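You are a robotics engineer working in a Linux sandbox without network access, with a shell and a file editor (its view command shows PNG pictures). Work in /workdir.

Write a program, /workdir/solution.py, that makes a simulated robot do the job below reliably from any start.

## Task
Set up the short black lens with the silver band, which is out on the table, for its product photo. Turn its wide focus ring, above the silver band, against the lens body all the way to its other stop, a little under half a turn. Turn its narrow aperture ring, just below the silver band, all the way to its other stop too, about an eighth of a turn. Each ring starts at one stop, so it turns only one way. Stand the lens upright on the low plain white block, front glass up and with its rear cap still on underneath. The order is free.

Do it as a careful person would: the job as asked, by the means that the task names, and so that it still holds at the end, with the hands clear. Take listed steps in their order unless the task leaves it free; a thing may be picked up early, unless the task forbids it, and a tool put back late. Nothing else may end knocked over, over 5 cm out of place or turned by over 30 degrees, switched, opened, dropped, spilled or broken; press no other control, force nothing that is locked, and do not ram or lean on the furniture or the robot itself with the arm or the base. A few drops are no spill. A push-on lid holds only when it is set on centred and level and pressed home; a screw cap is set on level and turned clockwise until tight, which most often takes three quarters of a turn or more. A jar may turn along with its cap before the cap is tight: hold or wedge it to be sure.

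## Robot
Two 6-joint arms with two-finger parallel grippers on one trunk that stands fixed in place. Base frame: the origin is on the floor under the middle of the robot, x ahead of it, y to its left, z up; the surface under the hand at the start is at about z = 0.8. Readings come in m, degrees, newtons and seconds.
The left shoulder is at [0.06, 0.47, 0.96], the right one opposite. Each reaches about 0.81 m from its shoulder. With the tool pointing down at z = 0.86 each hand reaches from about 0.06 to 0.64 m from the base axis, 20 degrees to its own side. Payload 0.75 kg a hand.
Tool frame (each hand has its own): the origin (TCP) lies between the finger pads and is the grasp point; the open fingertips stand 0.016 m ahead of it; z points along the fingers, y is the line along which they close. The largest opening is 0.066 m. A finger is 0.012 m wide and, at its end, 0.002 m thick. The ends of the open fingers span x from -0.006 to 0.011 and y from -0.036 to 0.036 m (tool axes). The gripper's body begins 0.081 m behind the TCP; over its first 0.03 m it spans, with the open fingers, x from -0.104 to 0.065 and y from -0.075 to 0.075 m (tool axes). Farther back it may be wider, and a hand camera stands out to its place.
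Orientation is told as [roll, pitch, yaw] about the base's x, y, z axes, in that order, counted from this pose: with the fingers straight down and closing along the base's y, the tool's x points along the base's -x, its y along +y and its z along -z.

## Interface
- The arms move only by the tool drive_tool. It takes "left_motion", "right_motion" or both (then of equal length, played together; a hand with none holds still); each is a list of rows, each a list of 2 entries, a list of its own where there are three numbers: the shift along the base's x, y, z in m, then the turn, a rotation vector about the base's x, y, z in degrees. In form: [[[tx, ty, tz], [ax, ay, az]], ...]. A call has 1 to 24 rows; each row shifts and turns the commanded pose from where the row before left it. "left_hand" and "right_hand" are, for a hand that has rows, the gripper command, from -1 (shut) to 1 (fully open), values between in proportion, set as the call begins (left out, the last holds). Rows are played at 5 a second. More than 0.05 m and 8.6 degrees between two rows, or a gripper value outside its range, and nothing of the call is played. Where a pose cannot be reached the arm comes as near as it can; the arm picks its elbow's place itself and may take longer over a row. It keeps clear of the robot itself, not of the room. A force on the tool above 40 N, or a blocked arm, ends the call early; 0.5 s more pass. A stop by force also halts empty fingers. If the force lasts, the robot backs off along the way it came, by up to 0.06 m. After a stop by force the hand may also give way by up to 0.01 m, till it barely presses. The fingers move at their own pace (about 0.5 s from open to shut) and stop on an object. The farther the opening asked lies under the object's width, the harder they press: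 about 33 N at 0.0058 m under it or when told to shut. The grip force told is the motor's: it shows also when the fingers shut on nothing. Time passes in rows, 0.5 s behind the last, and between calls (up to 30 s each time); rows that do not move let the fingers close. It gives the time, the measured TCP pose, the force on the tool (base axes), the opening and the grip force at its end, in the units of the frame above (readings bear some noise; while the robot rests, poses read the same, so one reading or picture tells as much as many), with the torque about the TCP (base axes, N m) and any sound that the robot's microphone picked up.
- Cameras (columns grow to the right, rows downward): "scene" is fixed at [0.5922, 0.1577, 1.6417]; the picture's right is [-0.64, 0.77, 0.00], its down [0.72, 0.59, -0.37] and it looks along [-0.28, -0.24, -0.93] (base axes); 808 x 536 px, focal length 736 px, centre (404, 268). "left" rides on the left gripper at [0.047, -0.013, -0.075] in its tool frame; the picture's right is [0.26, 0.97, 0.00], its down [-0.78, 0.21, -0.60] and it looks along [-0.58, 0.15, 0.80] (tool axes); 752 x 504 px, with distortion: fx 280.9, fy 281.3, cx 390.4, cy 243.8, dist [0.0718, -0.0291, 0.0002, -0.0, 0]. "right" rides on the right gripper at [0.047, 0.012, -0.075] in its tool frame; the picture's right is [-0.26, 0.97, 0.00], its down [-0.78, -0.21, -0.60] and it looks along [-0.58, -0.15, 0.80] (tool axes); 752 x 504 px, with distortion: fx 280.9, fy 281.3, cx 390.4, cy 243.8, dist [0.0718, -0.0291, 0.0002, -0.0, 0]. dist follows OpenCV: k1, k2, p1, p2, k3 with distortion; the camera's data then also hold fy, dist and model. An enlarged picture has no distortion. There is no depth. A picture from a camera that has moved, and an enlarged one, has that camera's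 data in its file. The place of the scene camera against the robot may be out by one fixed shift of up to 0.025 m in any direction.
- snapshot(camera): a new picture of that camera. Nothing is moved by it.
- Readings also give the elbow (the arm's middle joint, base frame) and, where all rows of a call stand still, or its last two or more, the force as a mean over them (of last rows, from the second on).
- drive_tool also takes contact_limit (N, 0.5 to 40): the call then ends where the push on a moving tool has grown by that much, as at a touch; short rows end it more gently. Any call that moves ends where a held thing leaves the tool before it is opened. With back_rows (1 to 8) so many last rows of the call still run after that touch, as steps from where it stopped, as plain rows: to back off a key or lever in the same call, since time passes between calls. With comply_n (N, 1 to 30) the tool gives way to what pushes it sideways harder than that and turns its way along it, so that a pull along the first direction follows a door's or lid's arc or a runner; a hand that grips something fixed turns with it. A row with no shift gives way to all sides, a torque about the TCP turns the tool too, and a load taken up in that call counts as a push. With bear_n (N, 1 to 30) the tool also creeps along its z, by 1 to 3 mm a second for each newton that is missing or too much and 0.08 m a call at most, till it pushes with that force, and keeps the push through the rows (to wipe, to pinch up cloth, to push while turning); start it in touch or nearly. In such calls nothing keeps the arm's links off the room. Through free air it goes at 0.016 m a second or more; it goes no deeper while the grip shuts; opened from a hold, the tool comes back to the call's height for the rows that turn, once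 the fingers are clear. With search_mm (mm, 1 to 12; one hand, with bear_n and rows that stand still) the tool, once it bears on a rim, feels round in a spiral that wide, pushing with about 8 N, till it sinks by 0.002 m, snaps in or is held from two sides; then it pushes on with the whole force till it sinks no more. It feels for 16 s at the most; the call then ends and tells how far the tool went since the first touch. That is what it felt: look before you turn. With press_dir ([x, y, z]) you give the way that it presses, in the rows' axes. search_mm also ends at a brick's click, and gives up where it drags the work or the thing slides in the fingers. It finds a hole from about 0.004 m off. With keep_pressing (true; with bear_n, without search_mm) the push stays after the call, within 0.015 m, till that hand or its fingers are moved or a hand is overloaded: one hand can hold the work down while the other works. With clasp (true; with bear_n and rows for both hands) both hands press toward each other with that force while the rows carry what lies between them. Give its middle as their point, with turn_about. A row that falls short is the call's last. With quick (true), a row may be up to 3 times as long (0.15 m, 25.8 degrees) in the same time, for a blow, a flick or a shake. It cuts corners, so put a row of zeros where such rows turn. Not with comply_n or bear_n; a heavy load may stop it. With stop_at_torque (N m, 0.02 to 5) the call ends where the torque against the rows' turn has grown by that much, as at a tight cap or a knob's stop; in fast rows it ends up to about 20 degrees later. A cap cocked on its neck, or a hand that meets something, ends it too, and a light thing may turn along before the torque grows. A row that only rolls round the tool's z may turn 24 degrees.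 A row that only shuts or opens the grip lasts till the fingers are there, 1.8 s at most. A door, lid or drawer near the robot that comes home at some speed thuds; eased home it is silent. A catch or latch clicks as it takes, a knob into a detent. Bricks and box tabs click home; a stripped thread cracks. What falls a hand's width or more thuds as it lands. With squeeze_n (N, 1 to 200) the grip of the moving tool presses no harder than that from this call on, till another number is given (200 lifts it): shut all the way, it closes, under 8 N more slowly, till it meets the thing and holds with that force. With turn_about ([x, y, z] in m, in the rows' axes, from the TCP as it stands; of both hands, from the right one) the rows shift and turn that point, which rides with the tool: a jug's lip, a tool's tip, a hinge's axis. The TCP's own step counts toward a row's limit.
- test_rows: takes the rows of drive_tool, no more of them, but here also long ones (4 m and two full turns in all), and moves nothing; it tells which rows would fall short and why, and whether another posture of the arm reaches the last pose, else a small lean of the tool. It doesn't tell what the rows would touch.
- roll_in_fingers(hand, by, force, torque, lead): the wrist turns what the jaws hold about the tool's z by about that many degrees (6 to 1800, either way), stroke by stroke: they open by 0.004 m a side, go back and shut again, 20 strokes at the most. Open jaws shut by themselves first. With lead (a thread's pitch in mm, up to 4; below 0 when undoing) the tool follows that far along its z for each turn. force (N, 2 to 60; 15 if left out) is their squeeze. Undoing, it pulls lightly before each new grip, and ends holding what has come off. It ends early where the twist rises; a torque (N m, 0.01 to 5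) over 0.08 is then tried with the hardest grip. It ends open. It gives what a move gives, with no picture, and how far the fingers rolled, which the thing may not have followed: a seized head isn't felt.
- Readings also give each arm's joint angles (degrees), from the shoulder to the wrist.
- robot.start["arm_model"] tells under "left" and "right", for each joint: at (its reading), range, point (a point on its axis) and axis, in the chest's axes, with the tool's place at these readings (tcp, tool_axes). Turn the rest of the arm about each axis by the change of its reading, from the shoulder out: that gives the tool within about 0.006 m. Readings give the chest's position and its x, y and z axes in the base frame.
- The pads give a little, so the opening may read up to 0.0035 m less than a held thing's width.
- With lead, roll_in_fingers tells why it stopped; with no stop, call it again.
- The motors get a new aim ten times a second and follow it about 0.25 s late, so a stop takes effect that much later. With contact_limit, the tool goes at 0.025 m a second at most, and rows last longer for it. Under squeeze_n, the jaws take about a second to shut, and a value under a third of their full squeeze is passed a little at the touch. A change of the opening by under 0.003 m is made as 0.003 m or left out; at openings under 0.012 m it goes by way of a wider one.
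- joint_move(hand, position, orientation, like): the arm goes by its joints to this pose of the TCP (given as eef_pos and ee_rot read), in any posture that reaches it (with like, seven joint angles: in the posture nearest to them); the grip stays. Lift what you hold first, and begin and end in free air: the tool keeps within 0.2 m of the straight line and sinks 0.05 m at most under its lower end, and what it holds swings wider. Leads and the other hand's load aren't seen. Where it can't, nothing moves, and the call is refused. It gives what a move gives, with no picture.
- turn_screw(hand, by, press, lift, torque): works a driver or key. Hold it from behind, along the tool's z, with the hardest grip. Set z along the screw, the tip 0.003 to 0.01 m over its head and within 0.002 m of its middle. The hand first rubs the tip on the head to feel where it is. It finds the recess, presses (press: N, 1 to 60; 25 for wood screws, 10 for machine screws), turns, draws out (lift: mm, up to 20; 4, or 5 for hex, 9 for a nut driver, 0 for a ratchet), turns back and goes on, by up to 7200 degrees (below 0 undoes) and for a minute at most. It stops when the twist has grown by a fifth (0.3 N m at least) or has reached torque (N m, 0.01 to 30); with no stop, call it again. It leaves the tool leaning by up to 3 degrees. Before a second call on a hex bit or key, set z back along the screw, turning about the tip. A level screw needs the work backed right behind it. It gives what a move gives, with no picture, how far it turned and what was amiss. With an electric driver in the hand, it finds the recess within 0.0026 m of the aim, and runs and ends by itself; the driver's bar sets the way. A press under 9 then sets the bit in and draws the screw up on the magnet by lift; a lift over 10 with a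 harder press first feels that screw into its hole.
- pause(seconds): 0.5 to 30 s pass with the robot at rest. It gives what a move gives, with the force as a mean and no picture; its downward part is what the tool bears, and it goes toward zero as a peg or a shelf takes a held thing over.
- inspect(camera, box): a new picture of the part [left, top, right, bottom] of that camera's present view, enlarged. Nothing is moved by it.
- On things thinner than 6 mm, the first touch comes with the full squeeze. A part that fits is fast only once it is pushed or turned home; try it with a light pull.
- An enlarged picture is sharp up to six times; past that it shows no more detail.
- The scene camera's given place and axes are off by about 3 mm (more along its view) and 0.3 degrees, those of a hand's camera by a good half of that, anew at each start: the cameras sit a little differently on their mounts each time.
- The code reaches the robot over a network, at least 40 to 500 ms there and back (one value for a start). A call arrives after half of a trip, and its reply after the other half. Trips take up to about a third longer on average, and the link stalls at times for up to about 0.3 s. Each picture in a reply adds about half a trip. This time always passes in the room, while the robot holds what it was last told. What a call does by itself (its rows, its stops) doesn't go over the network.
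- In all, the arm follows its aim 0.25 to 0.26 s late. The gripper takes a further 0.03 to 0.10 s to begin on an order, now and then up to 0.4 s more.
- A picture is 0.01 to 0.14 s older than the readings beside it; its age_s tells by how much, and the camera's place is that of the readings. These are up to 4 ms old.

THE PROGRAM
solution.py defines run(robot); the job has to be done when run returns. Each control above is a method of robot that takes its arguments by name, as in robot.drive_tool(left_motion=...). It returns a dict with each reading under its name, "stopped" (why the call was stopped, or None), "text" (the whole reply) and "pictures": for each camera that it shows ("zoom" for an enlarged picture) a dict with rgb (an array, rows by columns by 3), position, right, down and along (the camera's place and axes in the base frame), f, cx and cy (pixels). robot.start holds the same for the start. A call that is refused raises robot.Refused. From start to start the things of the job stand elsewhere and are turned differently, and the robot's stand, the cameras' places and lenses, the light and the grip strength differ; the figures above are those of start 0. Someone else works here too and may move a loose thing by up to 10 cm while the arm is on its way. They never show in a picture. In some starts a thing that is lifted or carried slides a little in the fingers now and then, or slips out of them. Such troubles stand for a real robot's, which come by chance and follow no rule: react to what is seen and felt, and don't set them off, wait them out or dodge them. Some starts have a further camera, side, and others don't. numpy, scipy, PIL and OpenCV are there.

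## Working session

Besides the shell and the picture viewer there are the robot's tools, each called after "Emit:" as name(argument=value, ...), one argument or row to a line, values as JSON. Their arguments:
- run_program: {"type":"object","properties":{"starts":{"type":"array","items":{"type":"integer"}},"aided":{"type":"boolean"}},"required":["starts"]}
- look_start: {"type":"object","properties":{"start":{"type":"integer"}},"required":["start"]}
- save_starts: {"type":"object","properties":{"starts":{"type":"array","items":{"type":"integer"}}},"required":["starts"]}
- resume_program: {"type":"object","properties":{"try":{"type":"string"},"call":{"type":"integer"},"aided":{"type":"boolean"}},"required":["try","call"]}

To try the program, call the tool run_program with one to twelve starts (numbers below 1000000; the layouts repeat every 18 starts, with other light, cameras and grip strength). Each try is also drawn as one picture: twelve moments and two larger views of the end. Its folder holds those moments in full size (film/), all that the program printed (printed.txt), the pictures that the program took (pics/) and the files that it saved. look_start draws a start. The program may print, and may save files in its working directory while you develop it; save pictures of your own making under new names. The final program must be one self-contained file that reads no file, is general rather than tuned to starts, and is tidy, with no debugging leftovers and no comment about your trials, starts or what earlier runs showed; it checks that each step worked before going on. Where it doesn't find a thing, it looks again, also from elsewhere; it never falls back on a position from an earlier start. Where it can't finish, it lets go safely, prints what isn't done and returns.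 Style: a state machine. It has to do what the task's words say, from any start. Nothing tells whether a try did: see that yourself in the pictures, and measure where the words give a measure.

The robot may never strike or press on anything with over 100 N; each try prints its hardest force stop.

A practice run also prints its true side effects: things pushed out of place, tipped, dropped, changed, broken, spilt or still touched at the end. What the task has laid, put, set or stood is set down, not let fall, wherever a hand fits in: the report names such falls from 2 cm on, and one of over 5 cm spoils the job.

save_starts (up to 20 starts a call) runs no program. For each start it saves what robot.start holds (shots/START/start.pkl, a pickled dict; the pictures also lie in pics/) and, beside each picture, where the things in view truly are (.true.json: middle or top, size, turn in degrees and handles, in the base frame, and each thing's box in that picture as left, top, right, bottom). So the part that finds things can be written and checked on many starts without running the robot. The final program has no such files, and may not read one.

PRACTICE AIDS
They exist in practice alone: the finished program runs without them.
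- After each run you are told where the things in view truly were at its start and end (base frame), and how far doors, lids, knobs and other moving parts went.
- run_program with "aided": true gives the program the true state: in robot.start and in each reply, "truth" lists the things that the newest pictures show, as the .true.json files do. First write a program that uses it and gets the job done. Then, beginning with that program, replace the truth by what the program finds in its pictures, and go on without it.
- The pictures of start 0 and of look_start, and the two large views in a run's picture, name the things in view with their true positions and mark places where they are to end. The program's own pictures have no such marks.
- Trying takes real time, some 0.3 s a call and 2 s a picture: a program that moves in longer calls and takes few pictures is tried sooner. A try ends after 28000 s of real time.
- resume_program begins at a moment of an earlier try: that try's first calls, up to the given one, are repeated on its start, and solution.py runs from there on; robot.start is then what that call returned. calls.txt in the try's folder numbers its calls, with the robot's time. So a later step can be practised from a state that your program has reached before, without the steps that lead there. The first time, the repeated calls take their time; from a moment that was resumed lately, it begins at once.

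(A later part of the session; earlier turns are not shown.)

```bash
cd /workdir; cat dev/e4.py dev/e5.py; cat runs/005_start3/printed.txt | cut -c1-330; ls runs/005_start3 runs/005_start3/film
```

```text
def run(robot):
    b=Bot2(robot); K=b.K
    T={t['name']:t for t in robot.start['truth']}
    foot=np.array(T['rear lens cap']['centre'])-[0,0,.006];axis=np.array([0,0,1.])
    azr=azim('right',foot);h='left';yaw=azr+80
    try:
        p,R=side_pose(foot,axis,azr,12,.17,.12)
        q,e=K['right'].ik(p,R,[45,20,0,110,0,-30,0]);print(q,e)
        jm(b,'right',p,R,q)
        yaw=azr
        b.settle(h,*top_pose(foot,axis,yaw,.17),step=.03,n=1)
        foot,axis=b.look(h,foot,axis,widths=(30,20,14,9,6,4,3))
        yaw=azr+60
        for z in(.14,.115,.097):
            b.settle(h,*top_pose(foot,axis,yaw,z))
            foot,axis=b.look(h,foot,axis)
        b.settle(h,*top_pose(foot,axis,yaw,.077),step=.005)
        foot,axis=b.look(h,foot,axis)
        b.grip(h,-1,squeeze_n=5)
        b.grip(h,-1,squeeze_n=200)
        foot,axis=b.look(h,foot,axis)
        p,R=pose(b.r,h);b.settle(h,p+[0,0,.035],R,step=.005)
        foot,axis=b.look(h,foot+[0,0,.035],axis)
        g='right';f2,a2=foot,axis
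        b.settle(g,*side_pose(f2,a2,azr,12,.057,.08),n=1)
        f2,a2=b.look(g,f2,a2,widths=(30,20,14,9,6,4,3))
        for back in(.05,.03):
            b.settle(g,*side_pose(f2,a2,azr,12,.057,back))
            f2,a2=b.look(g,f2,a2)
        b.call('snapshot',camera='scene')
        b.settle(g,*side_pose(f2,a2,azr,12,.057,.012),n=2,step=.005)
        f2,a2=b.look(g,f2,a2)
        b.grip(g,-1,squeeze_n=15)
        f2,a2=b.look(g,f2,a2)
        for i in range(17):
            b.roll(h,-10);b.show(h,'roll');b.show(g,'    ')
            if i%3==2 or i>13: b.look(g,f2,a2)
        b.look(h,foot,axis)
        b.call('snapshot',camera='scene')
    finally: dump()
def run(robot):
    b=Bot2(robot,cal={1:1}); K=b.K; rng=np.random.default_rng(int(robot.start['left_eef_pos'][0]*1e4))
    try:
        for h,az,cfgs in(('left',-30,[(.42,90),(.53,90),(.62,60)]),('right',20,[(.52,12),(.62,15),(.72,15)])):
            for i,(d,pitch) in enumerate(cfgs):
                p=SH[h]+unit(az-(15 if h=='left' else 0))*d;p[2]=1.0 if h=='left' else 1.02;R=aim(az,pitch)
                q,e=K[h].ik(p,R,[45,20,0,90,0,60 if h=='left' else -30,0])
                jm(b,h,p,R,q)
                for k in range(9):
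                    qc=b.qc(h);s=rng.choice([-1,1],7)*[1,1,0,1,1,1,1]
                    q2=q+s*np.array([1.2,2.6,0,2,1.5,1.5,1.5])*rng.uniform(.9,1.3,7)
                    b.play(h,[qc+(q2-qc)*t for t in(.25,.5,.75,1,1)])
                    if k==4:
                        for s in(1,2,4,8): b.call('pause',seconds=s)
            p=SH[h]+unit(az)*.4;p[2]=1.08;R=aim(az,80 if h=='left' else 10)
            q,e=K[h].ik(p,R,b.r[h+'_joint angles']);jm(b,h,p,R,q)
    finally: dump()
calib left [-0.1725  0.5734  1.321 ] 0.196977869730046
calib right [-2.4214 -0.1413  2.4516] 0.35241014573363316
[ 55.8166  16.3633   0.     119.2789  -0.0276 -33.5996  -0.021 ] 7.035633723026025e-12
jm right t 3.7 p [0.3656, -0.0166, 0.9714] lag [ 0.12  0.34 -0.03 -0.37  0.1   0.52] F [0.5, 2.6, 6.4] T [-0.23, 0.26, -0.05] w 0.066 0.1 q [ 55.9  16.7 119.3  -0.4 -33.5   0.5]  
settle left [[1.6, 2.6, 1.1]] [ 0.8 -0.8  0.5]
   left t 6.7 p [0.4422, 0.0934, 0.9871] lag [ 0.28 -0.32  0.99 -0.74 -0.17  0.03] F [-20.1, 20.4, -9.5] T [-0.33, -0.17, -0.05] w 0.066 0.0 q [ 45.   40.1  43.   -1.   96.9 101.1]  
look 1 left foot [0.4523 0.1078 0.7981] tilt [-9.6 -6.5] in tool [-13.9   0.3 189.3] [ 0.167  0.072 -0.983] good 116 0.84  L[0.44, 0.09, 0.848] y-90.0 t0 cap[0.44, 0.09, 0.806] y-90.0 t0 foc 0.0 ap 0.0
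settle left [[-1.2, -2.7, 0.0], [-2.4, -0.2, -6.3], [4.9, -3.7, 8.1], [2.6, -0.6, 3.9], [0.5, 0.7, 0.7]] [ 0.  -0.1  0.3]
   left t 15.2 p [0.4263, 0.0916, 0.9517] lag [ 0.43  2.65 -1.95 -1.04  2.02  0.19] F [13.3, -16.0, 1.3] T [-0.03, -0.2, -0.05] w 0.066 0.1 q [ 50.3  35.3  59.1 -11.7  84.5 167.4]  
look 2 left foot [0.4499 0.1088 0.7969] tilt [-7.4 -6.9] in tool [ -0.1   3.2 157.3] [ 0.021 -0.033 -0.999] good 137 0.75  L[0.44, 0.09, 0.848] y-90.0 t0 cap[0.44, 0.09, 0.806] y-90.0 t0 foc 0.0 ap 0.0
settle left [[-1.1, 1.0, -1.9], [2.7, -3.7, 5.1], [-0.3, 0.1, -3.0], [-4.4, 5.0, -1.6], [0.2, -0.5, 1.9]] [-0.2  0.1  0.1]
   left t 21.9 p [0.4326, 0.0935, 0.9278] lag [ 0.47  2.84 -1.47 -0.91  2.5   0.27] F [-1.1, 1.1, -5.4] T [0.25, 0.28, 0.03] w 0.066 0.0 q [ 49.1  37.9  58.8 -10.1  83.6 166.1]  
look 3 left foot [0.4471 0.1085 0.7985] tilt [-5.3 -7.8] in tool [ -0.6   2.4 131.4] [ 0.033 -0.025 -0.999] good 136 0.71  L[0.44, 0.09, 0.848] y-90.0 t0 cap[0.44, 0.09, 0.806] y-90.0 t0 foc 0.0 ap 0.0
settle left [[-1.8, 4.1, -0.5], [1.2, -0.1, -0.3], [1.4, -0.8, -0.4], [-1.1, 0.3, -0.3], [-0.9, 1.0, -0.4]] [0.2 0.2 0. ]
   left t 28.7 p [0.4353, 0.0949, 0.9096] lag [ 0.42  0.52 -0.67 -1.05  1.59  0.04] F [-10.2, 11.1, 0.2] T [0.2, 0.1, -0.01] w 0.066 0.1 q [ 48.5  40.9  57.   -9.3  84.8 165.3]  
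look 4 left foot [0.439  0.099  0.8001] tilt [ 1.4 -2.3] in tool [  7.9  10.5 108.7] [-0.041 -0.147 -0.988] good 130 0.88  L[0.44, 0.09, 0.848] y-90.0 t0 cap[0.44, 0.09, 0.806] y-90.0 t0 foc 0.0 ap 0.0
settle left [[0.4, -1.3, 0.1], [-1.2, 0.0, -0.5], [-0.8, 1.1, -0.9], [-0.6, 1.0, -0.9], [0.5, 0.3, -0.2]] [-0.  -0.   0.1]
   left t 36.0 p [0.4413, 0.0964, 0.8928] lag [ 0.52  0.62 -0.6  -1.02  1.63  0.89] F [-6.9, 6.0, 1.2] T [0.31, 0.2, 0.03] w 0.066 0.0 q [ 44.7  42.6  56.7  -0.7  83.4 160.7]  
look 5 left foot [0.4383 0.0973 0.8003] tilt [ 2.2 -1.9] in tool [ 2.4  1.8 92.7] [-0.002 -0.017 -1.   ] good 126 0.87  L[0.44, 0.09, 0.848] y-90.0 t0 cap[0.44, 0.09, 0.806] y-90.0 t0 foc 0.0 ap 0.0
grip left t 39.2 p [0.4417, 0.0962, 0.8932] lag [ 0.44  0.77 -0.92 -0.92  1.83  0.59] F [-18.3, 16.9, -1.0] T [-0.28, -0.18, 0.01] w 0.0592 6.1 q [ 44.6  42.7  56.4  -0.6  83.6 160.4]  
grip left t 41.2 p [0.442, 0.0957, 0.8933] lag [ 0.48  0.79 -1.02 -0.92  1.63  0.59] F [-11.0, 9.9, -0.6] T [-0.39, -0.16, 0.03] w 0.0588 32.0 q [ 44.6  42.7  56.3  -0.6  83.4 160.4]  
look 6 left foot [0.439  0.0973 0.8001] tilt [ 2.3 -2. ] in tool [ 1.6  1.5 93.1] [ 0.003 -0.017 -1.   ] good 119 0.84  L[0.441, 0.09, 0.848] y-90.0 t0 cap[0.441, 0.09, 0.806] y-90.0 t0 foc 0.0 ap 0.0
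settle left [[-0.4, 0.9, -8.8], [2.0, -0.6, 2.8], [0.7, -0.8, -0.1], [-0.1, 0.0, -0.9], [-0.1, -0.5, -3.8]] [0.  0.2 0. ]
   left t 49.1 p [0.4419, 0.0952, 0.9245] lag [ 0.47  0.91 -1.04 -1.02  1.51  0.49] F [-3.0, 3.0, 0.2] T [0.34, 0.2, 0.04] w 0.0588 31.6 q [ 44.6  42.   51.6  -0.5  89.  160.3]  
look 7 left foot [0.4392 0.0967 0.8313] tilt [ 2.2 -1.9] in tool [ 2.   1.2 93. ] [-0.001 -0.013 -1.   ] good 119 0.87  L[0.441, 0.089, 0.879] y-90.0 t0 cap[0.441, 0.089, 0.837] y-90.0 t0 foc 0.0 ap 0.0
settle right [[-0.0, -1.1, -3.5]] [ 0.   0.  -0.1]
   right t 51.9 p [0.3909, 0.0189, 0.8891] lag [ 0.15  0.29  1.07  0.37 -0.05 -0.37] F [-7.7, -10.0, 6.8] T [-0.33, 0.18, 0.04] w 0.066 0.1 q [ 55.7  34.7 109.6  -1.  -42.6   3.6]  
look 8 right foot [0.4287 0.1019 0.8325] tilt [-0.8 -0.8] in tool [ 38.9  12.4 100.3] [-0.974  0.056 -0.218] good 370 0.72  L[0.441, 0.09, 0.878] y-90.0 t0 cap[0.441, 0.09, 0.836] y-90.0 t0 foc 0.0 ap 0.0
settle right [[0.8, -0.3, -1.5], [-0.4, -0.5, -2.7], [1.1, 1.4, 0.5], [-1.0, 1.0, -0.7], [-1.1, 1.0, -0.5]] [-0.4 -0.4  0.3]
   right t 58.9 p [0.3929, 0.0523, 0.8927] lag [ 0.28  2.66 -0.32  0.13  0.18  0.04] F [3.8, 7.0, -7.4] T [0.08, -0.04, 0.04] w 0.066 0.1 q [ 58.2  37.8 102.3   3.3 -39.1  -3. ]  
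look 9 right foot [0.4293 0.1015 0.8311] tilt [-0.7 -1. ] in tool [49.7 -2.  73.2] [-0.978 -0.012 -0.209] good 387 0.71  L[0.441, 0.09, 0.876] y-90.0 t1 cap[0.441, 0.09, 0.834] y-90.0 t1 foc 0.0 ap 0.0
settle right [[2.8, 0.7, -2.6], [-0.1, -0.8, -3.6], [-0.4, 0.1, 1.3], [-2.2, 0.8, 0.8], [-2.0, 0.8, 0.8]] [-0.1 -0.2  0.1]
   right t 65.6 p [0.4039, 0.068, 0.8929] lag [ 0.33  0.49  0.51  0.36  0.13 -0.66] F [-5.8, -8.9, 4.5] T [0.17, -0.09, -0.07] w 0.066 0.1 q [ 58.   40.2  97.1   3.4 -36.7  -2.7]  
look 10 right foot [0.4299 0.1007 0.8294] tilt [-0.8 -0.8] in tool [55.3 -2.9 53.7] [-0.979 -0.002 -0.202] good 358 0.77  L[0.441, 0.09, 0.875] y-90.0 t1 cap[0.441, 0.09, 0.833] y-90.0 t1 foc 0.0 ap 0.0
settle right [[-0.5, -0.6, 0.5], [0.7, 0.5, 0.2]] [ 0.3  0.3 -0.3]
   right t 69.6 p [0.4173, 0.0819, 0.8911] lag [ 0.36  0.48  0.56  0.67  0.1  -0.36] F [-7.8, -12.2, 5.0] T [0.24, -0.12, -0.07] w 0.066 0.1 q [ 57.7  42.8  91.8   3.6 -33.7  -2.4]  
look 11 right foot [0.4306 0.1002 0.8287] tilt [-0.8 -0.8] in tool [57.7 -0.9 35.3] [-0.978  0.008 -0.206] good 321 0.82  L[0.441, 0.09, 0.875] y-90.0 t1 cap[0.441, 0.091, 0.833] y-90.0 t1 foc 6.3 ap 0.0
grip right t 72.4 p [0.4177, 0.082, 0.8909] lag [ 0.28  0.56  0.46  0.47  0.2  -0.26] F [-6.6, -9.0, 3.6] T [0.35, -0.09, -0.01] w 0.0653 12.7 q [ 57.6  42.9  91.7   3.4 -33.6  -2.3]  
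look 12 right foot [0.4307 0.1005 0.8283] tilt [-0.8 -0.8] in tool [57.9 -0.7 35.3] [-0.978  0.008 -0.207] good 313 0.81  L[0.442, 0.091, 0.874] y-90.0 t1 cap[0.441, 0.091, 0.832] y-90.0 t1 foc 6.4 ap 0.0
roll left t 74.8 p [0.4433, 0.0966, 0.9196] lag [ 0.29  1.33 -0.84 -1.02  1.31  0.89] F [-1.6, 2.5, -4.0] T [-0.22, -0.07, 0.06] w 0.0588 31.6 q [ 44.4  42.5  51.7  -0.5  88.8 150.7]  
     right t 74.8 p [0.4178, 0.0822, 0.8908] lag [ 0.28  0.58  0.36  0.47  0.2  -0.26] F [-6.2, -7.1, 4.1] T [0.32, -0.06, 0.01] w 0.0653 12.7 q [ 57.6  42.9  91.6   3.4 -33.6  -2.3]  
roll left t 76.6 p [0.4437, 0.0968, 0.9198] lag [ 0.32  1.41 -0.94 -1.12  1.41  1.09] F [-5.2, 6.4, -5.7] T [-0.24, -0.14, 0.13] w 0.0588 32.3 q [ 44.5  42.5  51.7  -0.6  88.9 140.9]  
     right t 76.6 p [0.4177, 0.0824, 0.8907] lag [ 0.33  0.64  0.36  0.47  0.2  -0.16] F [-4.7, -6.4, 2.9] T [0.24, 0.0, -0.03] w 0.0653 13.1 q [ 57.7  43.   91.6   3.4 -33.6  -2.2]  
roll left t 78.4 p [0.4439, 0.0969, 0.918] lag [ 0.27  1.34 -0.56 -1.12  0.91  0.79] F [12.8, -11.4, 0.9] T [0.21, -0.09, 0.05] w 0.0588 32.1 q [ 44.4  42.5  52.   -0.6  88.4 130.6]  
     right t 78.4 p [0.4174, 0.0822, 0.8892] lag [ 0.33  0.72  0.32  0.47  0.3  -0.06] F [-4.4, -5.4, 2.3] T [0.29, -0.02, 0.03] w 0.0653 13.6 q [ 57.7  43.1  91.5   3.4 -33.5  -2.1]  
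look 13 right foot [0.4302 0.1009 0.8264] tilt [-0.5 -1.1] in tool [57.7 -0.3 35.5] [-0.977  0.003 -0.212] good 313 0.75  L[0.441, 0.091, 0.872] y-120.0 t1 cap[0.441, 0.091, 0.83] y-120.0 t1 foc 36.2 ap 0.0
roll left t 80.8 p [0.4437, 0.0967, 0.9152] lag [ 0.27  1.4  -0.04 -1.12  0.31  0.99] F [6.2, -4.3, -2.3] T [-0.08, 0.04, 0.06] w 0.0588 31.3 q [ 44.4  42.5  52.6  -0.6  87.8 120.8]  
     right t 80.8 p [0.4169, 0.0824, 0.8866] lag [0.34 0.94 0.26 0.37 0.4  0.14] F [-3.9, -3.9, 3.3] T [0.01, 0.17, -0.06] w 0.0653 12.6 q [ 57.7  43.3  91.5   3.3 -33.4  -1.9]  
roll left t 82.6 p [0.4442, 0.0965, 0.9149] lag [ 0.28  1.31  0.06 -1.12  0.01  0.89] F [15.1, -13.8, 2.0] T [0.29, 0.1, 0.03] w 0.0588 31.8 q [ 44.4  42.4  52.7  -0.6  87.5 110.7]  
     right t 82.6 p [0.4172, 0.0822, 0.8863] lag [0.29 0.98 0.26 0.37 0.4  0.14] F [-3.7, -3.2, 2.2] T [0.08, 0.07, -0.05] w 0.0653 12.7 q [ 57.6  43.3  91.5   3.3 -33.4  -1.9]  
roll left t 84.3 p [0.4441, 0.0964, 0.912] lag [ 0.25  1.21  0.76 -1.02 -0.69  0.79] F [20.0, -19.2, 1.5] T [0.14, -0.09, 0.04] w 0.0588 31.8 q [ 44.4  42.3  53.4  -0.5  86.8 100.6]  
     right t 84.3 p [0.4165, 0.0821, 0.8836] lag [0.35 1.17 0.29 0.27 0.5  0.14] F [-3.6, -2.1, 0.5] T [0.18, 0.15, -0.05] w 0.0653 12.7 q [ 57.7  43.5  91.5   3.2 -33.3  -1.9]  
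look 14 right foot [0.4266 0.0973 0.8293] tilt [1.5 1.4] in tool [49.8 -0.2 30.1] [-0.986  0.002 -0.168] good 338 0.26  L[0.44, 0.091, 0.866] y-150.0 t1 cap[0.44, 0.091, 0.824] y-150.0 t1 foc 66.2 ap 0.0
roll left t 86.7 p [0.444, 0.0966, 0.912] lag [ 0.22  1.21  0.86 -0.92 -0.69  0.59] F [3.7, -2.0, -5.2] T [-0.16, -0.49, 0.04] w 0.0588 31.1 q [44.4 42.3 53.5 -0.4 86.8 90.4]  
     right t 86.7 p [0.4161, 0.0825, 0.8836] lag [0.37 1.19 0.26 0.27 0.5  0.34] F [-2.2, -2.4, 1.3] T [-0.08, 0.36, -0.06] w 0.0653 13.1 q [ 57.7  43.6  91.5   3.2 -33.3  -1.7]  
roll left t 88.5 p [0.444, 0.0965, 0.9122] lag [ 0.17  1.22  0.86 -0.82 -0.69  0.49] F [3.0, -3.3, -5.4] T [-0.21, -0.44, 0.05] w 0.0588 31.7 q [44.3 42.3 53.5 -0.3 86.8 80.3]  
     right t 88.5 p [0.4158, 0.0828, 0.8836] lag [0.43 1.21 0.26 0.27 0.5  0.44] F [-2.2, -1.3, 1.0] T [-0.11, 0.39, -0.04] w 0.0653 13.1 q [ 57.8  43.6  91.5   3.2 -33.3  -1.6]  
roll left t 90.3 p [0.4439, 0.0965, 0.9123] lag [ 0.15  1.22  0.86 -0.82 -0.79  0.69] F [16.9, -15.4, -1.1] T [0.06, -0.16, 0.05] w 0.0588 32.1 q [44.3 42.3 53.5 -0.3 86.7 70.5]  
     right t 90.3 p [0.4156, 0.083, 0.8836] lag [0.45 1.22 0.26 0.27 0.4  0.44] F [-1.8, -0.7, 1.0] T [0.06, 0.35, -0.05] w 0.0653 12.8 q [ 57.8  43.6  91.5   3.2 -33.4  -1.6]  
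look 15 right foot [0.4257 0.0983 0.8292] tilt [1.9 1.8] in tool [50.2 -0.6 30.2] [-0.988  0.004 -0.157] good 346 0.23  L[0.439, 0.092, 0.867] y-180.0 t1 cap[0.439, 0.092, 0.825] y-180.0 t1 foc 96.2 ap 0.0
roll left t 92.7 p [0.4436, 0.0965, 0.9118] lag [ 0.05  1.09  1.16 -0.32 -0.99  0.29] F [16.2, -15.5, -0.9] T [-0.04, -0.22, 0.09] w 0.0588 31.6 q [44.2 42.2 53.8  0.2 86.5 60.1]  
     right t 92.7 p [0.4151, 0.0833, 0.8831] lag [0.49 1.24 0.26 0.27 0.5  0.44] F [-2.1, -0.1, 0.7] T [-0.03, 0.35, -0.02] w 0.0653 12.4 q [ 57.8  43.6  91.5   3.2 -33.3  -1.6]  
roll left t 94.5 p [0.4433, 0.0965, 0.9118] lag [ 0.02  1.02  1.19 -0.22 -0.99  0.29] F [4.5, -4.9, -6.3] T [-0.18, -0.46, 0.05] w 0.0588 32.0 q [44.2 42.1 53.8  0.3 86.5 50.1]  
     right t 94.5 p [0.4149, 0.0836, 0.8832] lag [0.53 1.28 0.17 0.17 0.5  0.34] F [-2.0, -0.6, 0.8] T [-0.19, 0.36, 0.0] w 0.0653 13.2 q [ 57.9  43.6  91.4   3.1 -33.3  -1.7]  
roll left t 96.3 p [0.443, 0.0964, 0.9121] lag [-0.    0.96  1.24 -0.12 -0.89  0.39] F [0.5, -1.4, -7.2] T [-0.25, -0.52, 0.08] w 0.0588 31.9 q [44.1 42.1 53.8  0.4 86.6 40.2]  
     right t 96.3 p [0.4147, 0.0838, 0.8835] lag [0.53 1.25 0.16 0.17 0.5  0.24] F [-2.1, 0.1, 1.3] T [-0.19, 0.43, -0.03] w 0.0653 12.9 q [ 57.9  43.6  91.4   3.1 -33.3  -1.8]  
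look 16 right foot [0.4249 0.1    0.8303] tilt [ 0.5 -0.4] in tool [48.9 -0.1 30.8] [-0.98  -0.003 -0.201] good 329 0.24  L[0.439, 0.093, 0.867] y150.0 t1 cap[0.438, 0.093, 0.825] y150.0 t1 foc 126.5 ap 0.0
roll left t 98.8 p [0.4428, 0.0963, 0.9125] lag [-0.05  1.02  1.16  0.08 -0.79  0.29] F [3.0, -2.5, -5.7] T [-0.2, -0.42, 0.04] w 0.0588 31.5 q [44.1 42.1 53.8  0.6 86.7 30.1]  
     right t 98.8 p [0.4145, 0.0841, 0.8839] lag [0.57 1.25 0.16 0.17 0.4  0.24] F [-2.2, 1.0, 0.7] T [-0.18, 0.28, 0.02] w 0.0653 13.3 q [ 57.9  43.6  91.4   3.1 -33.4  -1.8]  
roll left t 100.6 p [0.4419, 0.0966, 0.9127] lag [-0.05  0.97  1.12  0.18 -0.49  0.09] F [-10.9, 8.9, -9.5] T [-0.27, -0.48, 0.06] w 0.0588 32.1 q [44.1 42.1 53.7  0.7 87.  19.9]  
     right t 100.6 p [0.4138, 0.0847, 0.8842] lag [0.65 1.26 0.16 0.07 0.4  0.14] F [-1.7, 0.7, 1.6] T [-0.24, 0.35, 0.02] w 0.0653 12.8 q [ 58.   43.6  91.4   3.  -33.4  -1.9]  
roll left t 102.4 p [0.4434, 0.0988, 0.9135] lag [-0.37  0.99  0.95  0.28 -0.19  1.29] F [-12.9, 14.2, -12.3] T [-0.3, -0.29, 0.31] w 0.0588 31.9 q [43.8 42.1 53.5  0.8 87.3 11.1]  
     right t 102.4 p [0.4136, 0.085, 0.8846] lag [ 0.66  1.26  0.09  0.17  0.3  -0.16] F [-2.1, 2.1, 0.0] T [-0.08, 0.03, -0.16] w 0.0639 13.0 q [ 58.   43.6  91.3   3.1 -33.5  -2.2]  
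look 17 right foot [0.4269 0.1006 0.8251] tilt [2.6 5.1] in tool [55.  -2.3 33. ] [-0.995  0.012 -0.099] good 355 0.18  L[0.439, 0.096, 0.868] y122.0 t1 cap[0.438, 0.096, 0.826] y122.0 t1 foc 150.0 ap 0.0
roll left t 104.8 p [0.4469, 0.1021, 0.914] lag [-0.83  1.03  0.77  0.08 -0.09  0.79] F [-9.1, 12.6, -10.5] T [-0.11, -0.34, 0.16] w 0.0588 31.4 q [43.3 42.2 53.4  0.6 87.4  0.6]  
     right t 104.8 p [0.4144, 0.0844, 0.885] lag [ 0.59  1.2   0.13  0.07  0.3  -0.26] F [-2.4, 0.4, 0.1] T [-0.05, 0.04, -0.08] w 0.0602 14.4 q [ 57.9  43.6  91.3   3.  -33.5  -2.3]  
look 18 right foot [0.4316 0.1044 0.8302] tilt [-2.7 -2.1] in tool [49.2 -2.8 37.6] [-0.968  0.017 -0.251] good 330 0.13  L[0.443, 0.1, 0.869] y111.0 t1 cap[0.443, 0.1, 0.827] y111.0 t1 foc 150.0 ap 0.0
roll left t 107.3 p [0.45, 0.1056, 0.9143] lag [-1.18  1.08  0.66 -0.32  0.01 -0.01] F [-5.5, 11.5, -9.3] T [-0.08, -0.27, 0.04] w 0.0588 31.7 q [ 43.   42.2  53.3   0.2  87.5 -10.2]  
     right t 107.3 p [0.4148, 0.0841, 0.885] lag [ 0.53  1.18  0.16 -0.03  0.3  -0.26] F [-1.5, -0.1, 0.6] T [0.0, -0.07, 0.02] w 0.0547 13.4 q [ 57.8  43.5  91.4   2.9 -33.5  -2.3]  
look 19 right foot [0.43   0.1041 0.8315] tilt [ 2.2 -2.6] in tool [48.2 -1.1 36.3] [-0.975 -0.06  -0.213] good 333 0.16  L[0.447, 0.104, 0.869] y101.0 t1 cap[0.446, 0.104, 0.827] y101.0 t1 foc 150.0 ap 0.0
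look 20 left foot [0.4417 0.1024 0.8283] tilt [ 1.  -6.5] in tool [-2.3 -7.4 86.1] [-0.05  -0.066 -0.997] good 152 0.19  L[0.447, 0.104, 0.869] y101.0 t1 cap[0.446, 0.104, 0.827] y101.0 t1 foc 150.0 ap 0.0
runs/005_start3:
calls.txt
film
film.png
fit01.jpg
fit02.jpg
fit03.jpg
fit04.jpg
fit05.jpg
fit06.jpg
fit07.jpg
fit08.jpg
fit09.jpg
fit10.jpg
fit11.jpg
fit12.jpg
fit13.jpg
fit14.jpg
fit15.jpg
fit16.jpg
fit17.jpg
fit18.jpg
fit19.jpg
fit20.jpg
log.pkl
pics
printed.txt
solution.py

runs/005_start3/film:
00_0s.png
01_13s.png
02_24s.png
03_35s.png
04_47s.png
05_58s.png
06_63s.png
07_72s.png
08_84s.png
09_96s.png
10_108s.png
11_109s.png
```

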